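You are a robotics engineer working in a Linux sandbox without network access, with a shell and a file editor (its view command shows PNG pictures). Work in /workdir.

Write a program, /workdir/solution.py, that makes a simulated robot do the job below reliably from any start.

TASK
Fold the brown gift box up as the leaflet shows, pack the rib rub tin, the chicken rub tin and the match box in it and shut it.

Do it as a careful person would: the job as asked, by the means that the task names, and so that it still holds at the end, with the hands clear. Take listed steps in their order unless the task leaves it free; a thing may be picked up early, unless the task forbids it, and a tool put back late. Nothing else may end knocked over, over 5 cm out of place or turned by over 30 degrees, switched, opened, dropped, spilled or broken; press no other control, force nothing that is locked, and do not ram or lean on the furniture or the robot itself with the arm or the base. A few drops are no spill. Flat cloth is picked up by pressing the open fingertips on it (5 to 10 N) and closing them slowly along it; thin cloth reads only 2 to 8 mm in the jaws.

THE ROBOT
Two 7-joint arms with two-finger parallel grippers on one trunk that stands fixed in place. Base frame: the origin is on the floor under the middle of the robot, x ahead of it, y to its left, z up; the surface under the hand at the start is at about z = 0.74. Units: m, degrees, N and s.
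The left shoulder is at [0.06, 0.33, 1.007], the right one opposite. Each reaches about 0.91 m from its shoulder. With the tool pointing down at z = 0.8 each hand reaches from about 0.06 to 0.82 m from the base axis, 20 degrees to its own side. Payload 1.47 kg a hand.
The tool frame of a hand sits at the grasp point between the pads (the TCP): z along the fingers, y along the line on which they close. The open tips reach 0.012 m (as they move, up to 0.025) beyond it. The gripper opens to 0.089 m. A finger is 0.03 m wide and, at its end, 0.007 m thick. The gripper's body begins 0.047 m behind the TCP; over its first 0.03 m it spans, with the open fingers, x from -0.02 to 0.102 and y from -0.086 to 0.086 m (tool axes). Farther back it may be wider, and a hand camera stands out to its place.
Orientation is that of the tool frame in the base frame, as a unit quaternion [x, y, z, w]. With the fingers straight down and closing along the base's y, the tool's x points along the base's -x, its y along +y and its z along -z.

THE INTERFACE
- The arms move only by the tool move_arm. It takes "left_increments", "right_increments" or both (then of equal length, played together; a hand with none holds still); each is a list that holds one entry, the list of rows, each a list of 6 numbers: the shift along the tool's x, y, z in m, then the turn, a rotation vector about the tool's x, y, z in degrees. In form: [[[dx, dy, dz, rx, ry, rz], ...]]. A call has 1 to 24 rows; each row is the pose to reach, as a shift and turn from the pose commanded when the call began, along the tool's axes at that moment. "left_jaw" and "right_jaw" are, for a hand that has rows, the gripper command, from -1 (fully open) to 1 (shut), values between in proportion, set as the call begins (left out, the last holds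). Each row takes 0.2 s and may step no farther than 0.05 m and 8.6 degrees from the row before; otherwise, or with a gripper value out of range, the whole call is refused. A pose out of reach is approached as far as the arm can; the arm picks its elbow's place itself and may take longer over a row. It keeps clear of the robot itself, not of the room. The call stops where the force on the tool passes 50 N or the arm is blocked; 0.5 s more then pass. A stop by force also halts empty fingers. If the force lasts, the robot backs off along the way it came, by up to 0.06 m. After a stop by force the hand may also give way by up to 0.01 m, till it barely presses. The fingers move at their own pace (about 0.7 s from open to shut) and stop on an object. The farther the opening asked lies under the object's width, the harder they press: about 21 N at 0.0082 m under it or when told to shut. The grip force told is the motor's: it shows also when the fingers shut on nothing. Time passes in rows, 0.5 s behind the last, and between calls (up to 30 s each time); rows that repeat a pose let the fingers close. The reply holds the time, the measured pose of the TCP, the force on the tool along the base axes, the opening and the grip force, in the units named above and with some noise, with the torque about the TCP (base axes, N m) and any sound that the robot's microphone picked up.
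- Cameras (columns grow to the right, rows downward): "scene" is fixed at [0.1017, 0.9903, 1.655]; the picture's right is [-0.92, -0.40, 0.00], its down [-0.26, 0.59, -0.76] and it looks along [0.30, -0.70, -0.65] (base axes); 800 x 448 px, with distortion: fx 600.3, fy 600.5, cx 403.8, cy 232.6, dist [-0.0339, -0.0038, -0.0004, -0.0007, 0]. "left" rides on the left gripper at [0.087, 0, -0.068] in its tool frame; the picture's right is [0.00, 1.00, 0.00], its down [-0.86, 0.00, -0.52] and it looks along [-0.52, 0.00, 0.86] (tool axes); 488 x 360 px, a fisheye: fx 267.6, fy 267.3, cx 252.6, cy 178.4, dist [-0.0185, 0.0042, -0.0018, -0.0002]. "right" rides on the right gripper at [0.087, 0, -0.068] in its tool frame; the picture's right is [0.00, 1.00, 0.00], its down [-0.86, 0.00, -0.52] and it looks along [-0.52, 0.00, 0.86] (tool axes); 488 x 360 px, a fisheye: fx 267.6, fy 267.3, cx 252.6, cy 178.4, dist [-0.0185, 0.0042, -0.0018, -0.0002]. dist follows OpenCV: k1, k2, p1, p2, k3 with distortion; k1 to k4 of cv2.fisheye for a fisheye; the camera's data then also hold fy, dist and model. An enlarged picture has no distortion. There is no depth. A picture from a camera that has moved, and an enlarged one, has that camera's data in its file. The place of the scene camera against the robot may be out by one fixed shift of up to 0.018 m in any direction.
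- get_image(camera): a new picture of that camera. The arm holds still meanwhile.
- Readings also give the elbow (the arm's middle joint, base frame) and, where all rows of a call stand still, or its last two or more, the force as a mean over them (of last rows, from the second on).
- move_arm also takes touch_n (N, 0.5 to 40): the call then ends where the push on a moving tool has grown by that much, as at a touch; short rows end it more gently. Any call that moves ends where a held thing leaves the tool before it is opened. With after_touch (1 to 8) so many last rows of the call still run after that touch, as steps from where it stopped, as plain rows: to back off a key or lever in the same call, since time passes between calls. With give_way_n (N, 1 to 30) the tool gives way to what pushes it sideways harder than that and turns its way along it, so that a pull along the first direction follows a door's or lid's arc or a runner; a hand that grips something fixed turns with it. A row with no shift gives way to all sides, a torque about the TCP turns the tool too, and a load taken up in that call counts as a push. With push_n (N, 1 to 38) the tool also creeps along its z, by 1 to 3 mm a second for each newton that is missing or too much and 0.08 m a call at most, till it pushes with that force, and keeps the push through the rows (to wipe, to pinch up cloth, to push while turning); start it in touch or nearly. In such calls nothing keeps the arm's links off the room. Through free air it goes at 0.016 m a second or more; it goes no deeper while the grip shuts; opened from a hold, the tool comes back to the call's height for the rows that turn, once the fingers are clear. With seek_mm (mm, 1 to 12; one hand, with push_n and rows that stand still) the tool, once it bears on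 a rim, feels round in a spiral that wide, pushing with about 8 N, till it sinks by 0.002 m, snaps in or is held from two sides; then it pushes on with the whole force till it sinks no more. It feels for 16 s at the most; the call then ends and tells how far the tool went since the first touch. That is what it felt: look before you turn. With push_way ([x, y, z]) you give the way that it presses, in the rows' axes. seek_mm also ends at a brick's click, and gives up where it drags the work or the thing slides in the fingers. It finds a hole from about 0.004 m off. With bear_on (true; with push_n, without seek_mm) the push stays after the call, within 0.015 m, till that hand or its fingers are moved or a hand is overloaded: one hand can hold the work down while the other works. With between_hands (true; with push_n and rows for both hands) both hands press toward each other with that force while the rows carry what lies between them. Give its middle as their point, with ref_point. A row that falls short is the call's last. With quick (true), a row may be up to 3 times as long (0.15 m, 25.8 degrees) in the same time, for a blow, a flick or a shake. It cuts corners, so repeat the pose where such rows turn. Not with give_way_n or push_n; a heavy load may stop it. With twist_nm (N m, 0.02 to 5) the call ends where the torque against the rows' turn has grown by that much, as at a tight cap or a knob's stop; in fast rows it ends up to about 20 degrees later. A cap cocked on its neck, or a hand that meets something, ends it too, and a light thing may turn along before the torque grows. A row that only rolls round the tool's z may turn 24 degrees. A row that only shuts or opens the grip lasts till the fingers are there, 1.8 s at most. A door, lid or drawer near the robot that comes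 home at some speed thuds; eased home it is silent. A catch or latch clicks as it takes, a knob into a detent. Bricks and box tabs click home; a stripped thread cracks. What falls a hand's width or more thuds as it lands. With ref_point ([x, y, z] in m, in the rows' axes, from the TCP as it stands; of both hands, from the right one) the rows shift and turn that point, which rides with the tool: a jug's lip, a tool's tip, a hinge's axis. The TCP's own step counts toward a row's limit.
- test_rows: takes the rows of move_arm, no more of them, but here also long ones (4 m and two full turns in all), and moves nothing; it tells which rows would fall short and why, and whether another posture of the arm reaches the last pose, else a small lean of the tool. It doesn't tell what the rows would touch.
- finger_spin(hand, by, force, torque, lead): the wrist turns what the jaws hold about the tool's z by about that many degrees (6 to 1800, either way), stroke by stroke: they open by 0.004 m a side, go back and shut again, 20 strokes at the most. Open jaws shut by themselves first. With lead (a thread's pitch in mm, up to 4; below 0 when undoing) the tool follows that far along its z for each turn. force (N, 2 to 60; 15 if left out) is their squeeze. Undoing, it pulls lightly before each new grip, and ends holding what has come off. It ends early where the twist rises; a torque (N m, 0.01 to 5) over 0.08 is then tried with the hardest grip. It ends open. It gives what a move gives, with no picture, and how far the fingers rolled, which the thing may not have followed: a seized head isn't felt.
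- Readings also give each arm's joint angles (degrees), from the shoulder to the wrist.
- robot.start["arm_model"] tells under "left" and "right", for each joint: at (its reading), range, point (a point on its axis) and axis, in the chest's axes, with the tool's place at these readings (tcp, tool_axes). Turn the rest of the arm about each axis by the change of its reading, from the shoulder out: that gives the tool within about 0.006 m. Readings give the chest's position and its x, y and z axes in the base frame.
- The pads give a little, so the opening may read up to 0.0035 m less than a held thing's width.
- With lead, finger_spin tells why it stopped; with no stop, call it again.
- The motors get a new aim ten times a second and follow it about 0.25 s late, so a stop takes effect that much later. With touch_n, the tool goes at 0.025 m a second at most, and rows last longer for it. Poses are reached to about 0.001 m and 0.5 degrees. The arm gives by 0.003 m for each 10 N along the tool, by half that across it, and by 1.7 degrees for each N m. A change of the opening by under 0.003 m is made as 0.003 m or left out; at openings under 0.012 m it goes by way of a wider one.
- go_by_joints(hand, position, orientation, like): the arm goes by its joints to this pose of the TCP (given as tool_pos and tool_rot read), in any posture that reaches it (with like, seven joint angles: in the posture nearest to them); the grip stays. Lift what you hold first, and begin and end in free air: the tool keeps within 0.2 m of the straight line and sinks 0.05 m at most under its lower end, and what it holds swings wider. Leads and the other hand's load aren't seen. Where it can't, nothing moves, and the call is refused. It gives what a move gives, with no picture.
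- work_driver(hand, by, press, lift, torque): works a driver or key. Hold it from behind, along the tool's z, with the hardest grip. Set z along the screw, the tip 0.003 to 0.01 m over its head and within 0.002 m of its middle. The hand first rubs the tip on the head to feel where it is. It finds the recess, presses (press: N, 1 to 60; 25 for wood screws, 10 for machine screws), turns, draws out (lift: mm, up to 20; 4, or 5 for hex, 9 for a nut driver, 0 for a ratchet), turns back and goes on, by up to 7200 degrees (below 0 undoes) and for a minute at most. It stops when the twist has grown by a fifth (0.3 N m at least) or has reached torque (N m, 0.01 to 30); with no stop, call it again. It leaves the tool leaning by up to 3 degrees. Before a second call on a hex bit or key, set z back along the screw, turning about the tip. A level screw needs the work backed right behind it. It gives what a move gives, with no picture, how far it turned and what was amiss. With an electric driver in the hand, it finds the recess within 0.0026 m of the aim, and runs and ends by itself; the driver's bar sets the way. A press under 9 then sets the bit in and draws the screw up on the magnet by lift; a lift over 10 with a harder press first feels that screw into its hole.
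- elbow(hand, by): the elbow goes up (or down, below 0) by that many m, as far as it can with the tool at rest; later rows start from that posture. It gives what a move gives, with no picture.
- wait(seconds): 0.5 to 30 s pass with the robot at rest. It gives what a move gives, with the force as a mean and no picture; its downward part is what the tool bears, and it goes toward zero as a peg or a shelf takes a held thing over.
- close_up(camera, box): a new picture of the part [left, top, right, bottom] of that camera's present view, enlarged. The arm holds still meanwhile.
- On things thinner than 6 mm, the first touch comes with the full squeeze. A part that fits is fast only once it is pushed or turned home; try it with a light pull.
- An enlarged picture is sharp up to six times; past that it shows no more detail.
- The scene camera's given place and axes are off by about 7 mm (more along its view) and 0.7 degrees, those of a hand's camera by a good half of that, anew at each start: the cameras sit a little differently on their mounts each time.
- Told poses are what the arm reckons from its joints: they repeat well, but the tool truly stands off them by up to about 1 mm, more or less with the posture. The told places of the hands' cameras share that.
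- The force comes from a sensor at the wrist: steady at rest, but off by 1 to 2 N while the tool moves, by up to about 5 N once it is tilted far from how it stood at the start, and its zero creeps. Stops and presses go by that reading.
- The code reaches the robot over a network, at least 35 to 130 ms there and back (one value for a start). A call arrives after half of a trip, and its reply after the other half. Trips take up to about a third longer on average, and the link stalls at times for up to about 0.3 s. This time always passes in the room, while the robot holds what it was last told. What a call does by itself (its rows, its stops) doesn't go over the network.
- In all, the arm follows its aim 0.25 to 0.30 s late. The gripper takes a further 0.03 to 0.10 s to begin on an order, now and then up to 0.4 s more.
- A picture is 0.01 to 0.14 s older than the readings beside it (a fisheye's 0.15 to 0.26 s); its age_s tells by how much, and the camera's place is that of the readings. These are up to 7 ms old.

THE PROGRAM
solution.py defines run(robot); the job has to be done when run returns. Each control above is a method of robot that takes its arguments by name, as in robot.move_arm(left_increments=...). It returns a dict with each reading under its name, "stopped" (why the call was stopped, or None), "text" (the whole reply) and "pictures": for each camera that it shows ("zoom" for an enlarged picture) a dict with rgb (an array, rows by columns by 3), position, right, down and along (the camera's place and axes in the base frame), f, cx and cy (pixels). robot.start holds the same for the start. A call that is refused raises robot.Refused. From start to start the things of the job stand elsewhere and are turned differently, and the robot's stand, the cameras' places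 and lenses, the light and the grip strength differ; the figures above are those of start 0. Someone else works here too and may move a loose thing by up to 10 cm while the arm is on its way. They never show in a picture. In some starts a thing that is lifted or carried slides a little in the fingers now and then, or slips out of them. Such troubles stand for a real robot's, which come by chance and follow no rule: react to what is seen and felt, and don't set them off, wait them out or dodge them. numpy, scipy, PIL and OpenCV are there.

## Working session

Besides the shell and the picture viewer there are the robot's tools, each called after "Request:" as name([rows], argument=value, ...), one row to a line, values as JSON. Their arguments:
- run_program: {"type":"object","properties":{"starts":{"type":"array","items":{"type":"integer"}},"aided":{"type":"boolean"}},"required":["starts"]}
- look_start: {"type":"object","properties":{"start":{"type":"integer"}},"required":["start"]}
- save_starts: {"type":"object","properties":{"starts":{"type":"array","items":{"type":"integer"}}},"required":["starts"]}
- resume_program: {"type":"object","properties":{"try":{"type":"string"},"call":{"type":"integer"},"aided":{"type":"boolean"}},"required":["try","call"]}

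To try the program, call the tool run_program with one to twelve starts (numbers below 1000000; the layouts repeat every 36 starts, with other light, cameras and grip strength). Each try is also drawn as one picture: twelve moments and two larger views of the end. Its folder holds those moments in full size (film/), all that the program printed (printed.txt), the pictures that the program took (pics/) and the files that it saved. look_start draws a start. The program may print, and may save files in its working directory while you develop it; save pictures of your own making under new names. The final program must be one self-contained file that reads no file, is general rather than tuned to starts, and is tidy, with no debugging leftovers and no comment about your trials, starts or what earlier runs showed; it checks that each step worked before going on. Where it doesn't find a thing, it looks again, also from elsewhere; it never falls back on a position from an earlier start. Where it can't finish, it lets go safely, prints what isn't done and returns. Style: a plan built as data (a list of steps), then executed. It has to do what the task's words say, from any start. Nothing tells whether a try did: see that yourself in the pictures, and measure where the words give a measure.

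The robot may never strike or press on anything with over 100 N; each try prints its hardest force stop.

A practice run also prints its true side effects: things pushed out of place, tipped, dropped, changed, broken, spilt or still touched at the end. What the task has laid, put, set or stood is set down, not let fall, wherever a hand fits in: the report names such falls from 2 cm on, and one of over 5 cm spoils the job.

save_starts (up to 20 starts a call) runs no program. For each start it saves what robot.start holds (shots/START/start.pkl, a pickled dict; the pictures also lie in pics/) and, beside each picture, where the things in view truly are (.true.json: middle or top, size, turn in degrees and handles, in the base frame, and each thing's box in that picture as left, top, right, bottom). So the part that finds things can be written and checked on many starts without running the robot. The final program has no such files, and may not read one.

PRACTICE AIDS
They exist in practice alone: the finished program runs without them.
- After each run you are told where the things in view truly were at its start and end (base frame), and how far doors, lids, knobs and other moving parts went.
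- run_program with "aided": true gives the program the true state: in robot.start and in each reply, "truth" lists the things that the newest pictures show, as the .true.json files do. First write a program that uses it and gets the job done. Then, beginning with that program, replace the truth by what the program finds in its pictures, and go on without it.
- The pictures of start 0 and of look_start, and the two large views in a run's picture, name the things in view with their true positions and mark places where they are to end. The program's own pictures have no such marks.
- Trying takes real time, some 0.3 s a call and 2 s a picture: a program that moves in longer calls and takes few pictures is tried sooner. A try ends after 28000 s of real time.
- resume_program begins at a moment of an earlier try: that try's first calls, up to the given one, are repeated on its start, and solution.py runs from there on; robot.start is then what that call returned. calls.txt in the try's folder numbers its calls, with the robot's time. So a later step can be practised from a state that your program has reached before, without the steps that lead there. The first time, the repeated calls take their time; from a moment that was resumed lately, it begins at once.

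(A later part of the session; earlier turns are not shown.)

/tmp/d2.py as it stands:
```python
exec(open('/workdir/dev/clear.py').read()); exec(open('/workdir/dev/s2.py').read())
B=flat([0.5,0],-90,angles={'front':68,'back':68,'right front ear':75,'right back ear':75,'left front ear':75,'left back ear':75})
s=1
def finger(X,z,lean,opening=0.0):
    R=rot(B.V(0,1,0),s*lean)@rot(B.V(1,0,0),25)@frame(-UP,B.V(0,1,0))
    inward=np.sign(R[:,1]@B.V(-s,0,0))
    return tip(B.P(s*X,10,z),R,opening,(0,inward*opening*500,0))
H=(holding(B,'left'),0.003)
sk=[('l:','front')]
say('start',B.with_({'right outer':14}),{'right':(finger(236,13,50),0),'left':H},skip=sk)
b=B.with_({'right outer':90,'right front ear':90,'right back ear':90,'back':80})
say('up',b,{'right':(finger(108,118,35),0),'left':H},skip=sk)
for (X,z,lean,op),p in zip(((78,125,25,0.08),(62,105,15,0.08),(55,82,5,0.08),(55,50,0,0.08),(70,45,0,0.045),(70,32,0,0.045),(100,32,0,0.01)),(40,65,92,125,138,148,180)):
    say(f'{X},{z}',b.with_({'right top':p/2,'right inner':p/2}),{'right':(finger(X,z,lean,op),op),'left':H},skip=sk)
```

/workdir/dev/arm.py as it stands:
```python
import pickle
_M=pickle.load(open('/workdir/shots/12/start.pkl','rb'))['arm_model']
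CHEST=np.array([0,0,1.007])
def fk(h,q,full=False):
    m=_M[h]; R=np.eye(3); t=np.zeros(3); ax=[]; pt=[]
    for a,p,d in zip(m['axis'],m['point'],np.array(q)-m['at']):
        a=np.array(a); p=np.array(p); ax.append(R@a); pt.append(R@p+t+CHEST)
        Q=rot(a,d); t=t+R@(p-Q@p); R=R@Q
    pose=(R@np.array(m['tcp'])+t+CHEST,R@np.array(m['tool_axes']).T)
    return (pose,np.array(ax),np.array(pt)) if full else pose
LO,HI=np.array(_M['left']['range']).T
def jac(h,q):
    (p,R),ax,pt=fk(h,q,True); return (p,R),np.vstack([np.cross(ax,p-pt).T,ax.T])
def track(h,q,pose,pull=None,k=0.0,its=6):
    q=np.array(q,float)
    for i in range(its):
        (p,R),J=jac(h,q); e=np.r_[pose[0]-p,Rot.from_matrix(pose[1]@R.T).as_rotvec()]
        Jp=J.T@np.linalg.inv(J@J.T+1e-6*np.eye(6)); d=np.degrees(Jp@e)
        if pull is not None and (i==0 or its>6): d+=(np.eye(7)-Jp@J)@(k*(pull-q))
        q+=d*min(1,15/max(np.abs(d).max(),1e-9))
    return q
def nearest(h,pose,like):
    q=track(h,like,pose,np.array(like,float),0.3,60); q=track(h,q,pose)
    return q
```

```bash
cd /workdir; ls; ls dev; cat dev/lib2.py
```

```text
dev
pics
runs
shots
solution.py
start0
arm.py
clear.py
d1.py
d2.py
dry.py
e1.py
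e10.py
e11.py
e12.py
e13.py
e14.py
e2.py
e3.py
e4.py
e5.py
e6.py
e7.py
e8.py
e9.py
geo.py
j1.py
lib0.py
lib1.py
lib2.py
model.py
mont.py
rect.py
s1.py
s2.py
t1.py
tops.py
import json
import numpy as np, cv2
from scipy.spatial.transform import Rotation as Rot
np.set_printoptions(precision=3, suppress=True, linewidth=200)
UP=np.array([0,0,1.0]); HANDS=('left','right'); SIDE={'left':-1,'right':1}; OTHER={'left':'right','right':'left'}
def unit(v):
    v=np.asarray(v,float); return v/np.linalg.norm(v)
def rz(a): return Rot.from_euler('z',a,degrees=True).as_matrix()
def rot(axis,a): return Rot.from_rotvec(unit(axis)*np.radians(a)).as_matrix()
def sin(a): return np.sin(np.radians(a))
def cos(a): return np.cos(np.radians(a))
def wrap(a): return (a+180)%360-180
def frame(z,x):
    z=unit(z); x=np.asarray(x,float); x=unit(x-z*(x@z)); return np.column_stack([x,np.cross(z,x),z])
def tipz(opening):
    s=np.clip((opening/2-0.009)/0.055,-1,1)
    return 0.055*np.sqrt(1-s*s)-0.0299
def jaw(opening): return float(np.clip(1-2*opening/0.0889,-1,1))
def tip(p,R,opening=0.0,off=(0,0,0)):
    return (np.asarray(p)-R@(np.array([0,0,tipz(opening)])+np.array(off)/1000),R)
def back(pose,d): return (pose[0]-pose[1][:,2]*d,pose[1])
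def shifted(pose,v): return (pose[0]+np.asarray(v),pose[1])
def raised(pose,z): return (np.r_[pose[0][:2],max(z,pose[0][2])],pose[1])
def turned(pose,point,axis,a):
    Q=rot(axis,a); return (point+Q@(pose[0]-point),Q@pose[1])
def down(az): return frame(-UP,[cos(az),sin(az),0])
def between(a,b,t):
    return (a[0]+(b[0]-a[0])*t,a[1]@Rot.from_rotvec(Rot.from_matrix(a[1].T@b[1]).as_rotvec()*t).as_matrix())
def apart(a,b): return np.degrees(Rot.from_matrix(a[1].T@b[1]).magnitude())
def steps(a,b,d): return np.linspace(a,b,int(np.ceil(abs(b-a)/d))+1)[1:]
def keyed(keys,counts):
    return [np.array(a,float)+(np.array(b)-a)*t for a,b,k in zip(keys,keys[1:],counts) for t in np.linspace(0,1,k+1)[1:]]
class Rig:
    def __init__(s,robot):
        s.robot=robot; s.dry=type(robot).__name__=='Dry'; s.r=robot.start; s.cmd={h:s.meas(h) for h in HANDS}; s.verbose=0; s.tr={}; s.calls=0; s.unsure=set(HANDS)
        s.log=open('log.jsonl','w'); s.note(s.r,'start')
    def note(s,r,tag='',rows=None):
        for t in r.get('truth',[]) or []: s.tr[t['name'].replace('brown gift box ','')]=t
        s.now=[t['name'].replace('brown gift box ','') for t in r.get('truth',[]) or []]
        d={k:(np.asarray(v).tolist() if not isinstance(v,(str,type(None))) else v) for k,v in r.items() if k.startswith(('left_','right_','time','stopped','text'))}
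        s.log.write(json.dumps(dict(tag=tag,r=d,truth=r.get('truth'),rows=rows))+'\n'); s.log.flush()
    def meas(s,h): return np.array(s.r[h+'_tool_pos']),Rot.from_quat(s.r[h+'_tool_rot']).as_matrix()
    def force(s,h): return np.array(s.r.get(h+'_mean force',s.r[h+'_contact_force']))
    def rows(s,h,poses):
        p0,R0=s.cmd[h]
        return [[[float(v) for v in np.r_[R0.T@(p-p0),Rot.from_matrix(R0.T@R).as_rotvec(degrees=True)]] for p,R in poses]]
    def dense(s,ways,step,turn):
        n=max(len(w) for w in ways.values()); out={h:[] for h in ways}; last={h:s.cmd[h] for h in ways}
        for i in range(n):
            nxt={h:w[min(i,len(w)-1)] for h,w in ways.items()}
            k=int(np.ceil(max([1]+[max(np.linalg.norm(nxt[h][0]-last[h][0])/step,apart(last[h],nxt[h])/turn)-1e-6 for h in ways])))
            for h in ways: out[h]+=[between(last[h],nxt[h],j/k) for j in range(1,k+1)]
            last=nxt
        return out
    def tell(s,h,want,tag,force=False):
        p,R=s.meas(h); err=(p-want[0])*1000
        if force or s.verbose or s.r['stopped'] or apart((p,R),want)>3:
            print(f"#{s.calls}[{tag}] {h[0]} e={np.round(err,0)} {apart((p,R),want):.1f} F={np.round(s.force(h),0)} o={s.r[h+'_opening']*1000:.1f} {np.round(s.r[h+'_joint angles']).astype(int) if s.r['stopped'] or force else ''}{(s.r['stopped'] or '')[8:85]}")
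    def move(s,ways,step=0.045,turn=8.4,jaws={},tag='',free=False,**kw):
        """free: the move ends in free air, so the commanded pose may be read off the measured one."""
        d=s.dense(ways,step,turn); way=kw.pop('push_way',None); first=True; s.robot_tag(tag)
        while d and len(next(iter(d.values()))):
            a=dict(kw); part={h:d[h][:24] for h in d}
            for h in d:
                a[h+'_increments']=s.rows(h,part[h])
                if h in jaws and first: a[h+'_jaw']=jaw(jaws[h])
                if way is not None: a['push_way']=[float(v) for v in s.cmd[h][1].T@unit(way)]
            s.r=s.robot.move_arm(**a); s.calls+=1; first=False
            s.note(s.r,tag,{h:[[p.tolist(),Rot.from_matrix(R).as_quat().tolist()] for p,R in part[h]] for h in d})
            for h in d:
                s.cmd[h]=want=part[h][-1]; p,R=s.meas(h)
                if s.r['stopped']: s.cmd[h]=(p,R); s.unsure.add(h)
                elif 'push_n' in kw:
                    w=unit(way); s.cmd[h]=shifted(want,w*((p-want[0])@w-s.force(h)@w*4.5e-4)); s.unsure.add(h)
                elif free and h in s.unsure and len(d[h])<=24:
                    s.cmd[h]=(p,R); s.unsure.discard(h)
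                s.tell(h,want,tag,np.linalg.norm(p-want[0])>0.006 and 'push_n' not in kw)
            extra=[l for l in s.r['text'].split('\n') if l and not l.startswith(('left_','right_','time','chest','left joints','right joints','stops so','stopped in'))]
            if extra: print('   >>',s.calls,tag,str(extra)[:200])
            if s.r['stopped'] and not (free and 'left the tool' in s.r['stopped']): break
            if s.r['stopped']:
                k=int(s.r['stopped'].split()[3]); d=s.dense({h:d[h][min(k,len(d[h]))-1:] for h in d},step*1.01,turn*1.01)
            else: d={h:d[h][24:] for h in d}
        return s.r
    def robot_tag(s,tag):
        if s.dry: s.robot.tag=tag
    def go(s,h,pose,like,tag='go'):
        s.robot_tag(tag)
        s.r=s.robot.go_by_joints(hand=h,position=[float(v) for v in pose[0]],orientation=[float(v) for v in Rot.from_matrix(pose[1]).as_quat()],like=[float(v) for v in like])
        s.calls+=1; s.note(s.r,tag); s.cmd[h]=pose; s.unsure.discard(h); s.tell(h,pose,tag,np.linalg.norm(s.meas(h)[0]-pose[0])>0.003)
    def grip(s,**jaws): return s.move({h:[s.cmd[h]] for h in jaws},jaws=jaws,tag='grip')
    def wait(s,t): s.r=s.robot.wait(seconds=t); s.calls+=1; s.note(s.r,'wait')
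    def pic(s,cam='scene'):
        r=s.robot.get_image(camera=cam); s.calls+=1; s.note(r,'pic'); return r['pictures'][cam]
    def zoom(s,box,cam='scene'):
        if s.dry: return
        r=s.robot.close_up(camera=cam,box=[int(v) for v in box]); s.calls+=1; s.note(r,'pic'); return r['pictures']['zoom']
    def angles(s,tag=''):
        if 'brown gift box' not in s.tr: return
        b=s.tr['brown gift box']; short=lambda n:''.join(w[0] for w in n.split())
        print(f'#{s.calls} t={s.r["time"]:.0f}',tag,*([b['centre'],b['yaw'],b['tilt']] if 'brown gift box' in s.now else []),' '.join(f"{short(n)}={t['now']:.0f}" for n,t in sorted(s.tr.items()) if 'now' in t and n in s.now and abs(t['now'])>1.5))
```

```bash
cd /workdir; cat dev/model.py; cat dev/j1.py
```

```text
# Blank in its own frame (mm): x to the right, y towards the lid, z up. Creases lie at half the card's thickness.
CARD=2.8
def mirrored(half): return half+[(-x,y) for x,y in reversed(half)]
def panels():
    P={'floor':(None,None,None,mirrored([(108.2,-66.5),(108.2,66.5)]))}
    P['front']=('floor',(0,-66.5),(-1,0),mirrored([(0,-129.5),(7,-132.5),(10,-139.5),(104.8,-139.5),(104.8,-66.5)]))
    P['back']=('floor',(0,66.5),(1,0),mirrored([(104.8,66.5),(104.8,139.7)]))
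    P['lid']=('back',(0,139.7),(1,0),mirrored([(97,139.7),(97,269)]))
    P['flap']=('lid',(0,269),(1,0),mirrored([(92,269),(92,315),(89.3,325.5),(82,332.8),(72,335.5)]))
    for side,s in SIDE.items():
        put=lambda pts,e=1:[(s*x,e*y) for x,y in pts]
        for wall,e in (('front',-1),('back',1)):
            P[f'{side} {wall} ear']=(wall,(s*104.8,0),(0,-s),put([(104.8,68.5),(165.5,68.5),(165.5,122),(142,134),(104.8,137)],e))
        P[f'{side} outer']=('floor',(s*108.2,0),(0,-s),put([(108.2,-66.5),(181.3,-66.5),(181.3,66.5),(108.2,66.5)]))
        P[f'{side} top']=(f'{side} outer',(s*181.3,0),(0,-s),put([(181.3,-63),(188.1,-63),(188.1,63),(181.3,63)]))
        P[f'{side} inner']=(f'{side} top',(s*188.1,0),(0,-s),put([(188.1,-63),(260,-61),(260,-48),(263,-46),(263,-24),(260,-22),(260,22),(263,24),(263,46),(260,48),(260,61),(188.1,63)]))
        P[f'{side} wing']=('lid',(s*97,0),(0,-s),put([(97,141),(112,143),(128,150),(143,163),(154,179),(159,195),(159,237),(97,262)]))
    return P
PANELS=panels()
class Blank:
    """Pose of the floor (R, c) and the angle of every crease."""
    def __init__(s,c,R,angles=None): s.c=np.array(c,float); s.R=R; s.a=dict(angles or {})
    def bent(s,**a): return Blank(s.c,s.R,{**s.a,**{k.replace('_',' '):v for k,v in a.items()}})
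    def with_(s,a): return Blank(s.c,s.R,{**s.a,**a})
    def moved(s,v): return Blank(s.c+v,s.R,s.a)
    def swung(s,point,axis,a):
        Q=rot(s.R@np.array(axis,float),a); p=s.P(*point); return Blank(p+Q@(s.c-p),Q@s.R,s.a)
    def frame(s,name):
        if name=='floor': return s.R,s.c
        parent,at,axis,_=PANELS[name]; R,c=s.frame(parent)
        Q=rot([*axis,0],s.a.get(name,0)); p=np.array([*at,CARD/2])/1000
        return R@Q,c+R@(p-Q@p)
    def P(s,x,y,z=CARD/2,on='floor'):
        R,c=s.frame(on); return c+R@np.array([x,y,z])/1000
    def V(s,x,y,z,on='floor'): return s.frame(on)[0]@np.array([x,y,z],float)
    def pinch(s,on,x,y,inward,camera,opening=0.003):
        """Fingertips at (x, y) of a panel, pointing along `inward` in its plane."""
        return tip(s.P(x,y,on=on),frame(s.V(*inward,0,on),s.V(*camera,0,on)),opening)
    @property
    def yaw(s): return np.degrees(np.arctan2(s.R[1,0],s.R[0,0]))
def flat(c,yaw,z=0.74,angles=None): return Blank([c[0],c[1],z],rz(yaw),angles)
TRUE={'front':'front wall','back':'back wall','lid':'lid','flap':'tuck flap'}
for _s in HANDS:
    TRUE.update({f'{_s} front ear':f'{_s} front ear',f'{_s} back ear':f'{_s} back ear',f'{_s} outer':f'{_s} outer wall',f'{_s} top':f'{_s} wall top',f'{_s} inner':f'{_s} inner wall',f'{_s} wing':f'{_s} lid wing'})
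def truebox(g):
    b=g.tr['brown gift box']; yaw=b['yaw']
    for a,c in (('left inner wall','right inner wall'),('left outer wall','right outer wall')):
        if a in g.now and c in g.now:
            d=np.array(g.tr[c]['pivot'])-g.tr[a]['pivot']; yaw=np.degrees(np.arctan2(d[1],d[0])); break
    return flat(b['centre'],yaw,angles={k:g.tr[v]['now'] for k,v in TRUE.items() if v in g.tr})
TABLE=0.74; HOLD=72; SWING=20
def lowest(B): return min(B.P(x,y,0,on=n)[2] for n,v in PANELS.items() for x,y in v[3])
def grounded(B): return B.moved(UP*(TABLE-lowest(B)))
def holding(B,h): return B.pinch('front',SIDE[h]*HOLD,-111.5,(0,1),(-SIDE[h],0))
LIKE={'drag':(15,0,15,125,0,55,30),'hook':(35,0,35,150,-60,35,30),'hold':(30,0,20,135,-20,35,-30),'wing':(-20,30,10,110,70,80,120),'back ear':(-20,30,10,110,70,80,120),'front ear':(-20,10,10,130,70,80,0),
      'side':(0,10,0,130,50,60,20),'home':(0,-20,0,130,0,70,90)}
class Job:
    def __init__(s,robot):
        s.g=Rig(robot); s.edge=0.315; s.B=flat([0.487,-0.042],-94); s.still=True; s.work=0.55
    def observe(s,tag=''):
        g=s.g
        if 'brown gift box' in g.now:
            T=truebox(g); s.B=Blank(T.c,T.R,{**s.B.a,**{k:v for k,v in T.a.items() if TRUE[k] in g.now}})
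        g.angles(tag); return s.B
    def shot(s): s.g.zoom([290,110,550,300])
    def stroke(s,shift,turn):
        g=s.g; m=s.B.P(0,30,0)
        def pair(t,z):
            u=rz(turn*(t-0.5))@np.array([0,1.,0]); c=m+shift*t+UP*z
            return {h:tip(c-SIDE[h]*0.11*u,rot([1,0,0],SIDE[h]*15)@down(0)) for h in HANDS}
        ways=lambda L:{h:[w[h] for w in L] for h in HANDS}
        g.move(ways([pair(0,0.05)]),jaws=dict(left=0,right=0),tag='above',free=True)
        g.move(ways([pair(0,0.007)]),step=0.025,tag='near')
        g.move(ways([pair(0,0.007)]*5),push_n=8,push_way=-UP,tag='press')
        dz={h:g.cmd[h][0]-pair(0,0.007)[h][0] for h in HANDS}
        n=int(np.clip(np.ceil((np.linalg.norm(shift)+0.11*abs(np.radians(turn)))/0.008),2,24))
        g.move(ways([{h:shifted(w,dz[h]) for h,w in pair(t,0.007).items()} for t in np.linspace(0,1,n+1)[1:]]),push_n=8,push_way=-UP,tag='drag')
        g.move(ways([pair(1,0.05)]),step=0.02,tag='up',free=True)
    def drag(s):
        goal=flat([s.edge+0.1095,np.interp(s.edge,[0.2,0.38],[0.12,0.06])],-90)
        for h in HANDS: s.g.go(h,(np.array([0.45,-0.2*SIDE[h],0.95]),down(0)),LIKE['drag'],'drag')
        for i in range(8):
            B=s.observe('drag')
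            turn=wrap(goal.yaw-B.yaw); shift=goal.P(0,30,0)-B.P(0,30,0)
            if abs(turn)<2 and abs(shift[0])<0.005 and abs(shift[1])<0.015: return
            s.stroke(shift/0.78,np.clip(turn/0.52,-64,64)); s.B=goal
    def front_wall(s):
        g=s.g; B=s.B; opening=0.058
        W=lambda a:holding(B.bent(front=a),'right')
        R=W(57)[1]; near=-np.sign(R[:,1]@B.V(0,1,0))
        hook=lambda y,z:tip(B.P(HOLD,y,z),R,opening,(0,near*opening*500,0))
        press=lambda z:tip(B.P(-50,25,z),rot([1,0,0],-15)@rot([0,1,0],10)@down(0))
        g.move({'left':[press(60),press(10)],'right':[raised(g.cmd['right'],0.88)]},tag='to floor')
        g.move({'left':[press(10)]*8},push_n=20,push_way=-UP,bear_on=True,tag='hold')
        g.go('right',shifted(hook(-141,-22),B.V(0,0.04,0.13)),LIKE['hook'],'hook')
        g.move({'right':[hook(-141,30),hook(-141,-22)]},step=0.03,jaws=dict(right=opening),tag='hook')
        s.still=False
        g.move({'right':[hook(-126,-22),hook(-122,-5),hook(-117,10),W(57)]},step=0.007,tag='lift'); g.angles('lifted')
        g.grip(right=0); g.angles('pinched')
        g.move({'left':[back(g.cmd['left'],0.08),(np.array([0.45,0.32,0.98]),down(0))]},tag='away',free=True)
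        g.move({'right':[shifted(W(a),-UP*0.002*min(1,(a-57)/30)) for a in [*steps(57,143,7),143,143]]},tag='fold front'); g.tell('right',g.cmd['right'],'max',True); g.angles('max')
        g.move({'right':[W(a) for a in steps(143,72,8)]},tag='unfold')
        g.grip(right=0.02); s.B=B.bent(front=72); s.still=True; s.observe('front')
        g.move({'right':[holding(s.B,'right')]},free=True,tag='reseat'); g.grip(right=0)
    def back_wall(s):
        g=s.g; B=s.B; goal=flat([s.work,0],-90); rest=B.a['front']; first=0.5
        via=[np.clip(0.44,s.edge+0.09,s.edge+0.16),B.c[1]]
        def state(roll,back,lid,front,go):
            F=flat([np.interp(go,[0,0.5,1],[B.c[i],via[i],goal.c[i]]) for i in (0,1)],B.yaw+(goal.yaw-B.yaw)*go,angles=dict(front=rest+front,back=back,lid=lid))
            return grounded(F.swung((0,-66.5,0),(0,1,0),roll))
        wing=lambda S:S.pinch('left wing',-132,210,(1,0),(0,-1))
        K0=(13,0,0,0,first); H=state(*K0); s.still=False
        g.move({'right':[holding(state(*k),'right') for k in keyed([(0,)*5,K0],[6])]},tag='lift blank'); g.angles('lifted'); s.B=H; s.still=True
        g.go('left',shifted(back(wing(H),0.08),UP*0.10),LIKE['wing'],'wing')
        g.move({'left':[back(wing(H),0.06),wing(H)]},step=0.025,jaws=dict(left=0.05),tag='onto wing'); g.grip(left=0); g.angles('wing')
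        for keys,n in (([K0,(11,15,6,6,first),(0,50,4,6,first),(0,85,0,0,1)],[4,7,8]),([(0,85,0,0,1),(0,138,-9,-14,1),(0,138,-9,-14,1)],[9,2]),([(0,138,-9,-14,1),(0,68,0,0,1)],[10])):
            L=[state(*k) for k in keyed(keys,n)]; s.still=False; g.verbose=1
            g.move({'left':[wing(S) for S in L],'right':[holding(S,'right') for S in L]},tag='fold back'); g.angles(); g.verbose=0
            s.B=L[-1]; s.still=True
            if g.dry: g.move({'left':[g.cmd['left']]},tag='check')
        g.grip(left=0.05)
        g.move({'left':[back(g.cmd['left'],0.08)]},free=True,tag='off wing'); s.observe('back')
    def ear(s,h,wall):
        g=s.g; B=s.B; k=SIDE[h]; e=1 if wall=='back' else -1; on=f'{h} {wall} ear'; slant=25
        R=frame(B.V(-k*cos(slant),-e*sin(slant),0,wall),B.V(0,-e*0.35*(e>0),1,wall))
        def at(f,gap=0,v=24):
            out=15*abs(cos(f))+3.5*sin(f)+gap
            return tip(B.with_({on:f}).P(k*(104.8+40-8*sin(f)),e*(66.5+v),-out,on),R)
        start=at(0,10,38)
        g.go(h,shifted(back(start,0.07),UP*0.11),LIKE[wall+' ear'],wall+' ear')
        g.move({h:[back(start,0.06),start]},jaws={h:0},tag='to ear',free=True)
        s.still=False
        g.move({h:[at(0,0,32)]+[at(f) for f in np.linspace(15,148,11)]},tag='ear'); g.angles('ear in'); s.B=B.with_({on:148}); s.still=True
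        if g.dry: g.move({h:[g.cmd[h]]},tag='check')
        s.B=B.with_({on:78}); s.still=False
        g.move({h:[at(f,4) for f in np.linspace(148,60,6)[1:]]+[shifted(back(at(60,4),0.07),UP*0.05),shifted(back(at(60,4),0.09),UP*0.1)]},tag='ear back'); s.still=True; s.observe('ear')
    def let_go(s,h):
        g=s.g; g.grip(**{h:0.03}); P=back(g.cmd[h],0.07); g.move({h:[P,shifted(P,[0,-SIDE[h]*0.2,0.06])]},free=True,tag='let go')
    def take_hold(s,h):
        g=s.g; P=holding(s.observe('free'),h)
        g.go(h,shifted(back(P,0.1),[0,-SIDE[h]*0.1,0.04]),LIKE['hold'],'hold')
        g.move({h:[back(P,0.06),P]},jaws={h:0.03},step=0.03,tag='onto hold',free=True); g.grip(**{h:0}); s.observe('held')
    def finger(s,h,X,z,lean,opening=0.0,y=-35):
        """The inner finger's pad edge at (X, z)."""
        B=s.B; k=SIDE[h]
        R=rot(B.V(0,1,0),k*lean)@rot(B.V(1,0,0),10)@frame(-UP,B.V(0,1,0))
        inward=np.sign(R[:,1]@B.V(-k,0,0))
        return tip(B.P(k*X,y,z+2.5),R,opening,(0,inward*opening*500,0))
    def swing(s,h,yaw):
        B=s.B; L=[B.swung((0,0,0),(0,0,1),a) for a in steps(0,yaw-B.yaw,7)]; s.still=False
        s.g.move({h:[holding(S,h) for S in L]},tag='swing'); s.B=L[-1]; s.still=True; s.observe('swung')
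    def raise_side(s,h):
        g=s.g; k=SIDE[h]; o=OTHER[h]; s.swing(o,-90+k*SWING); B=s.B; F=lambda *a:s.finger(h,*a)
        rolled=lambda a:B.swung((-k*108.2,0,0),(0,1,0),-k*a).with_({f'{o} outer':a})
        start=F(238,12,50); outside=shifted(start,B.V(k*0.06,0,0.004))
        g.go(h,shifted(outside,UP*0.13),LIKE['side'],'side')
        s.B=rolled(11); g.move({h:[between(g.cmd[h],outside,0.5),outside],o:[holding(rolled(5),o),holding(rolled(11),o)]},jaws={h:0},tag='roll',free=True); g.angles('rolled')
        g.move({h:[start]},step=0.02,tag='under'); s.B=B; s.still=False
        arc=[F(108.2+r*cos(a)+10*sin(a),1.4+r*sin(a)-14*cos(a),l) for a,r,l in keyed([(12,130,50),(92,118,35)],[11])]
        g.move({h:[start]*2+arc,o:[holding(rolled(5),o),holding(B,o)]},tag='raise'); g.angles('raised')
    def roll_side(s,h):
        g=s.g; o=OTHER[h]; F=lambda *a:s.finger(h,*a); g.verbose=1
        g.move({o:[holding(s.B.bent(front=a),o) for a in steps(s.B.a['front'],91,6)]},tag='upright'); s.B=s.B.bent(front=91); g.angles('upright'); s.shot()
        g.move({h:[F(92,120,33,0.06),F(73,104,30,0.06)]},step=0.012,jaws={h:0.06},tag='over'); g.angles('60')
        g.move({h:[F(62,79,30,0.06)]},step=0.008,tag='over'); g.angles('90'); s.shot()
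        for now,X,z,lean in ((0.06,66,60,22),(0.048,78,45,14),(0.036,88,37,8),(0.025,95,34,3),(0.016,98,34,0)):
            g.move({h:[F(X,z,lean,now)]},step=0.007,jaws={h:now},tag='roll'); g.angles(f'{X},{z}')
            if X==78: s.shot()
        g.move({h:[F(100,34,0,0.0096)]*3},jaws={h:0},tag='clamp'); g.angles('clamp'); s.shot(); g.verbose=0
def part1(j):
    j.drag(); j.front_wall(); j.back_wall()
    j.ear('left','back'); j.ear('left','front'); j.g.move({'left':[shifted(j.g.cmd['left'],UP*0.05)]})
    j.let_go('right'); j.take_hold('left')
    j.ear('right','front'); j.ear('right','back')
def run(robot):
    j=Job(robot); part1(j); j.shot(); j.raise_side('right'); j.roll_side('right')
```

```bash
cd /workdir; cat dev/t1.py; cat dev/dry.py; cat dev/d2.py
```

```text
LIKE['lid']=(-20,30,10,110,70,80,-130)
def lidhold(B,h): return B.pinch('lid',SIDE[h]*86,157,(-SIDE[h],0),(0,1))
def testA(s):
    g=s.g; h,o='right','left'; k=1
    s.swing(o,-90+SWING); B=s.B
    g.move({o:[holding(B.bent(front=a),o) for a in steps(B.a['front'],93,6)]},tag='upright'); g.angles('upright')
    g.move({o:[holding(B.bent(front=a),o) for a in (88,84,82)]},tag='upright')
    s.B=B.bent(front=80); s.let_go(o); B=s.observe('released')
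    P=lidhold(B,o)
    g.go(o,shifted(back(P,0.11),UP*0.08),LIKE['lid'],'lid')
    g.move({o:[back(P,0.08),P]},step=0.025,jaws={o:0.04},tag='onto lid'); g.grip(left=0); B=s.observe('lid')
    F=lambda *a:s.finger(h,*a)
    rolled=lambda a:B.swung((-k*108.2,0,0),(0,1,0),-k*a).with_({f'{o} outer':a})
    start=F(238,12,50); outside=shifted(start,B.V(k*0.06,0,0.004))
    g.go(h,shifted(outside,UP*0.13),LIKE['side'],'side')
    s.B=rolled(11); g.move({h:[between(g.cmd[h],outside,0.5),outside],o:[lidhold(rolled(5),o),lidhold(rolled(11),o)]},jaws={h:0},tag='roll',free=True); g.angles('rolled')
    g.move({h:[start]},step=0.02,tag='under'); s.B=B; s.still=False
    arc=[F(108.2+r*cos(a)+10*sin(a),1.4+r*sin(a)-14*cos(a),l) for a,r,l in keyed([(12,130,50),(92,118,35)],[11])]
    press=-UP*0.003
    g.move({h:[start]*2+arc,o:[lidhold(rolled(5),o),shifted(lidhold(B,o),press)]},tag='raise'); g.angles('raised'); g.verbose=1
    g.move({o:[shifted(lidhold(B.bent(back=a,lid=0),o),press) for a in steps(B.a['back'],91,6)]},tag='upright'); s.B=B.bent(back=91); g.angles('upright'); s.shot()
    s.still=True
    g.move({h:[F(92,120,33,0.06),F(73,104,30,0.06)]},step=0.012,jaws={h:0.06},tag='over'); g.angles('60')
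    g.move({h:[F(62,79,30,0.06)]},step=0.008,tag='over'); g.angles('90'); s.shot()
    for now,X,z,lean in ((0.06,66,60,22),(0.048,78,45,14),(0.036,88,37,8),(0.025,95,34,3),(0.016,98,34,0)):
        g.move({h:[F(X,z,lean,now)]},step=0.007,jaws={h:now},tag='roll'); g.angles(f'{X},{z}')
        if X==78: s.shot()
    g.move({h:[F(100,34,0,0.0096)]*3},jaws={h:0},tag='clamp'); g.angles('clamp'); s.shot(); g.verbose=0
def run(robot):
    j=Job(robot); j.B=flat([0.549,0],-90,angles={'front':71,'back':55,'left front ear':75,'left back ear':73,'right front ear':76,'right back ear':72}); j.observe(); j.g.cmd['left']=holding(j.B.bent(front=72),'left') if 0 else j.g.cmd['left']; testA(j)
"""Kinematic stand-in for the robot: postures and clearances of a plan."""
import sys,os
src=open('/workdir/dev/clear.py').read().split('\n',1)[1]
exec(src); exec(open('/workdir/dev/arm.py').read())
def links(h,q):
    (p,R),ax,pt=fk(h,q,True)
    return [('upper',pt[1],pt[2],0.06),('fore',pt[3],pt[4],0.055),('j6',pt[4],pt[4]+(p-R[:,2]*0.247-pt[4]),0.05),('hand',p-R[:,2]*0.25,p-R[:,2]*0.11,0.047)]
def seg(a,b,c,d):
    t=np.linspace(0,1,9)[:,None]; P=a+(b-a)*t; cd=d-c; u=np.clip((P-c)@cd/max(cd@cd,1e-9),0,1)[:,None]
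    return np.linalg.norm(P-c-u*cd,axis=1).min()
def margin(h,q):
    m=np.minimum(q-LO,HI-q); m[3]=min(m[3],160-q[3]+10); return m.min(),int(m.argmin())+1
class Dry:
    dry=True
    class Refused(Exception): pass
    def __init__(s,q=None,show=8):
        s.q=q or {h:np.array([27,-3,3,119,0,64,-150.]) for h in HANDS}; s.o={h:0.0889 for h in HANDS}; s.t=0; s.tag=''; s.job=None; s.show=show; s.runs=[]; s.cur={}; s.quiet=False
        s.start=s.reply()
    def reply(s):
        r=dict(stopped=None,text='',time=s.t)
        for h in HANDS:
            p,R=fk(h,s.q[h]); r.update({h+'_tool_pos':p,h+'_tool_rot':Rot.from_matrix(R).as_quat(),h+'_contact_force':np.zeros(3),h+'_opening':max(s.o[h],0.003),h+'_joint angles':s.q[h].copy()})
        return r
    def check(s,res,B=None):
        L={h:links(h,s.q[h]) for h in HANDS}
        def put(k,d): res[k]=min(res.get(k,1e9),d)
        for n,a,b,r in L['left']:
            for m,c,d,r2 in L['right']: put(f'l:{n}~r:{m}',(seg(a,b,c,d)-r-r2)*1000-10)
        for h in HANDS:
            for n,a,b,r in L[h]:
                put(f'{h[0]}:{n}~table',(min(a[2],b[2])-r-0.74)*1000-10); put(f'{h[0]}:{n}~y',(0.66-max(abs(a[1]),abs(b[1]))-r)*1000)
                if B is not None and n!='hand':
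                    for pn in ('lid','flap','left wing','right wing'):
                        Rr,c=B.frame(pn); w=SAMP[pn][::7]@Rr.T+c; ab=b-a; u=np.clip((w-a)@ab/(ab@ab),0,1)[:,None]
                        put(f'{h[0]}:{n}~{pn}',(np.linalg.norm(w-a-u*ab,axis=1).min()-r)*1000)
        for d,(a,b) in clear(B,{h:(fk(h,s.q[h]),s.o[h]) for h in HANDS},s.show):
            if 'tip' not in a or b=='table' or ':' in b: put(a+'~'+b,d)
    def report(s,hs,worst,res):
        if s.quiet: return
        print(f'{s.t:5.0f} {s.tag:12s}',' '.join(f'{h[0]}{np.round(s.q[h]).astype(int).tolist()}'+(f' !J{worst[h][1]}:{worst[h][0]:.0f}' if worst[h][0]<15 else '') for h in hs),' '.join(f'{k}={d:.0f}' for k,d in sorted(res.items(),key=lambda e:e[1])[:5] if d<s.show))
    def move_arm(s,**k):
        hs=[h for h in HANDS if h+'_increments' in k]; base={h:fk(h,s.q[h]) for h in hs}; worst={h:(999,0) for h in hs}; res={}
        for h in hs:
            if h+'_jaw' in k: s.o[h]=(1-k[h+'_jaw'])/2*0.0889
        n=len(k[hs[0]+'_increments'][0]); assert 1<=n<=24
        for i in range(n):
            for h in hs:
                row=np.array(k[h+'_increments'][0][i]); p,R=base[h]; pose=(p+R@row[:3],R@Rot.from_rotvec(row[3:],degrees=True).as_matrix())
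                now=fk(h,s.q[h]); assert np.linalg.norm(now[0]-pose[0])<=0.0501*(3 if k.get('quick') else 1) and apart(now,pose)<=8.61*(3 if k.get('quick') else 1),(s.tag,h,i)
                s.q[h]=track(h,track(h,s.q[h],between(now,pose,0.5),its=2),pose,its=4); worst[h]=min(worst[h],margin(h,s.q[h]))
                if h in s.cur: s.cur[h][-1].append(pose)
            if not s.quiet and (i%3==2 or i==n-1): s.check(res,s.job.B if s.job and getattr(s.job,'still',True) else None)
        s.t+=0.2*n+0.6
        if s.tag!='grip': s.report(hs,worst,res)
        return s.reply()
    def go_by_joints(s,hand,position,orientation,like):
        h=hand; pose=(np.array(position),Rot.from_quat(orientation).as_matrix()); q0=s.q[h].copy(); q=nearest(h,pose,like); res={}
        for t in np.linspace(0,1,10)[1:]:
            s.q[h]=q0+(q-q0)*t
            if not s.quiet: s.check(res,s.job.B if s.job else None)
        s.t+=0.7+np.abs(q-q0).max()/50; s.report([h],{h:margin(h,q)},res)
        s.cur[h]=(s.tag,h,q.copy(),[pose]); s.runs.append(s.cur[h]); return s.reply()
    def wait(s,seconds): s.t+=seconds; return s.reply()
def swivels(h,q):
    """Postures that share the tool pose of q."""
    pose=fk(h,q); out=[]
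    for sg in (1,-1):
        c=q.copy(); last=None
        for i in range(22):
            n=np.linalg.svd(jac(h,c)[1])[2][-1]
            n=n*(np.sign(n@last) if last is not None else sg); last=n; c=track(h,c+n*14,pose,its=3)
            if margin(h,c)[0]<0: break
            out.append(c)
    return [q]+out
def best(runs,tags):
    for tag,h,q,poses in runs:
        if tag not in tags: continue
        rows=[]
        for c in swivels(h,q):
            x=c.copy(); w=(999,0); ey=[]; ez=[]
            for P in poses:
                x=track(h,x,P,its=4); w=min(w,margin(h,x)); e=fk(h,x,True)[2][3]; ey.append(e[1]*-SIDE[h]); ez.append(e[2])
            rows.append((w,c,x,min(ey),max(ey),min(ez)))
        print(tag,h)
        for w,c,x,a,b,z in sorted(rows,key=lambda r:-r[0][0])[:12:2]: print(f'   J{w[1]}:{w[0]:.0f}',np.round(c).astype(int).tolist(),'->',np.round(x).astype(int).tolist(),f'elbow y {a:.2f}..{b:.2f} z>{z:.2f}')
import sys,json
for f in ('lib2','model','j1','t1','dry'): exec(open(f'/workdir/dev/{f}.py').read())
L=[json.loads(l) for l in open(sys.argv[1])]; r0=L[int(sys.argv[2])]['r']
r=Dry({h:np.array(r0[h+'_joint angles']) for h in HANDS}); r.o={h:r0[h+'_opening'] for h in HANDS}; r.start=r.reply()
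_i=Job.__init__
def init(s,robot): _i(s,robot); robot.job=s
Job.__init__=init
run(r); best(r.runs,sys.argv[3:])
```

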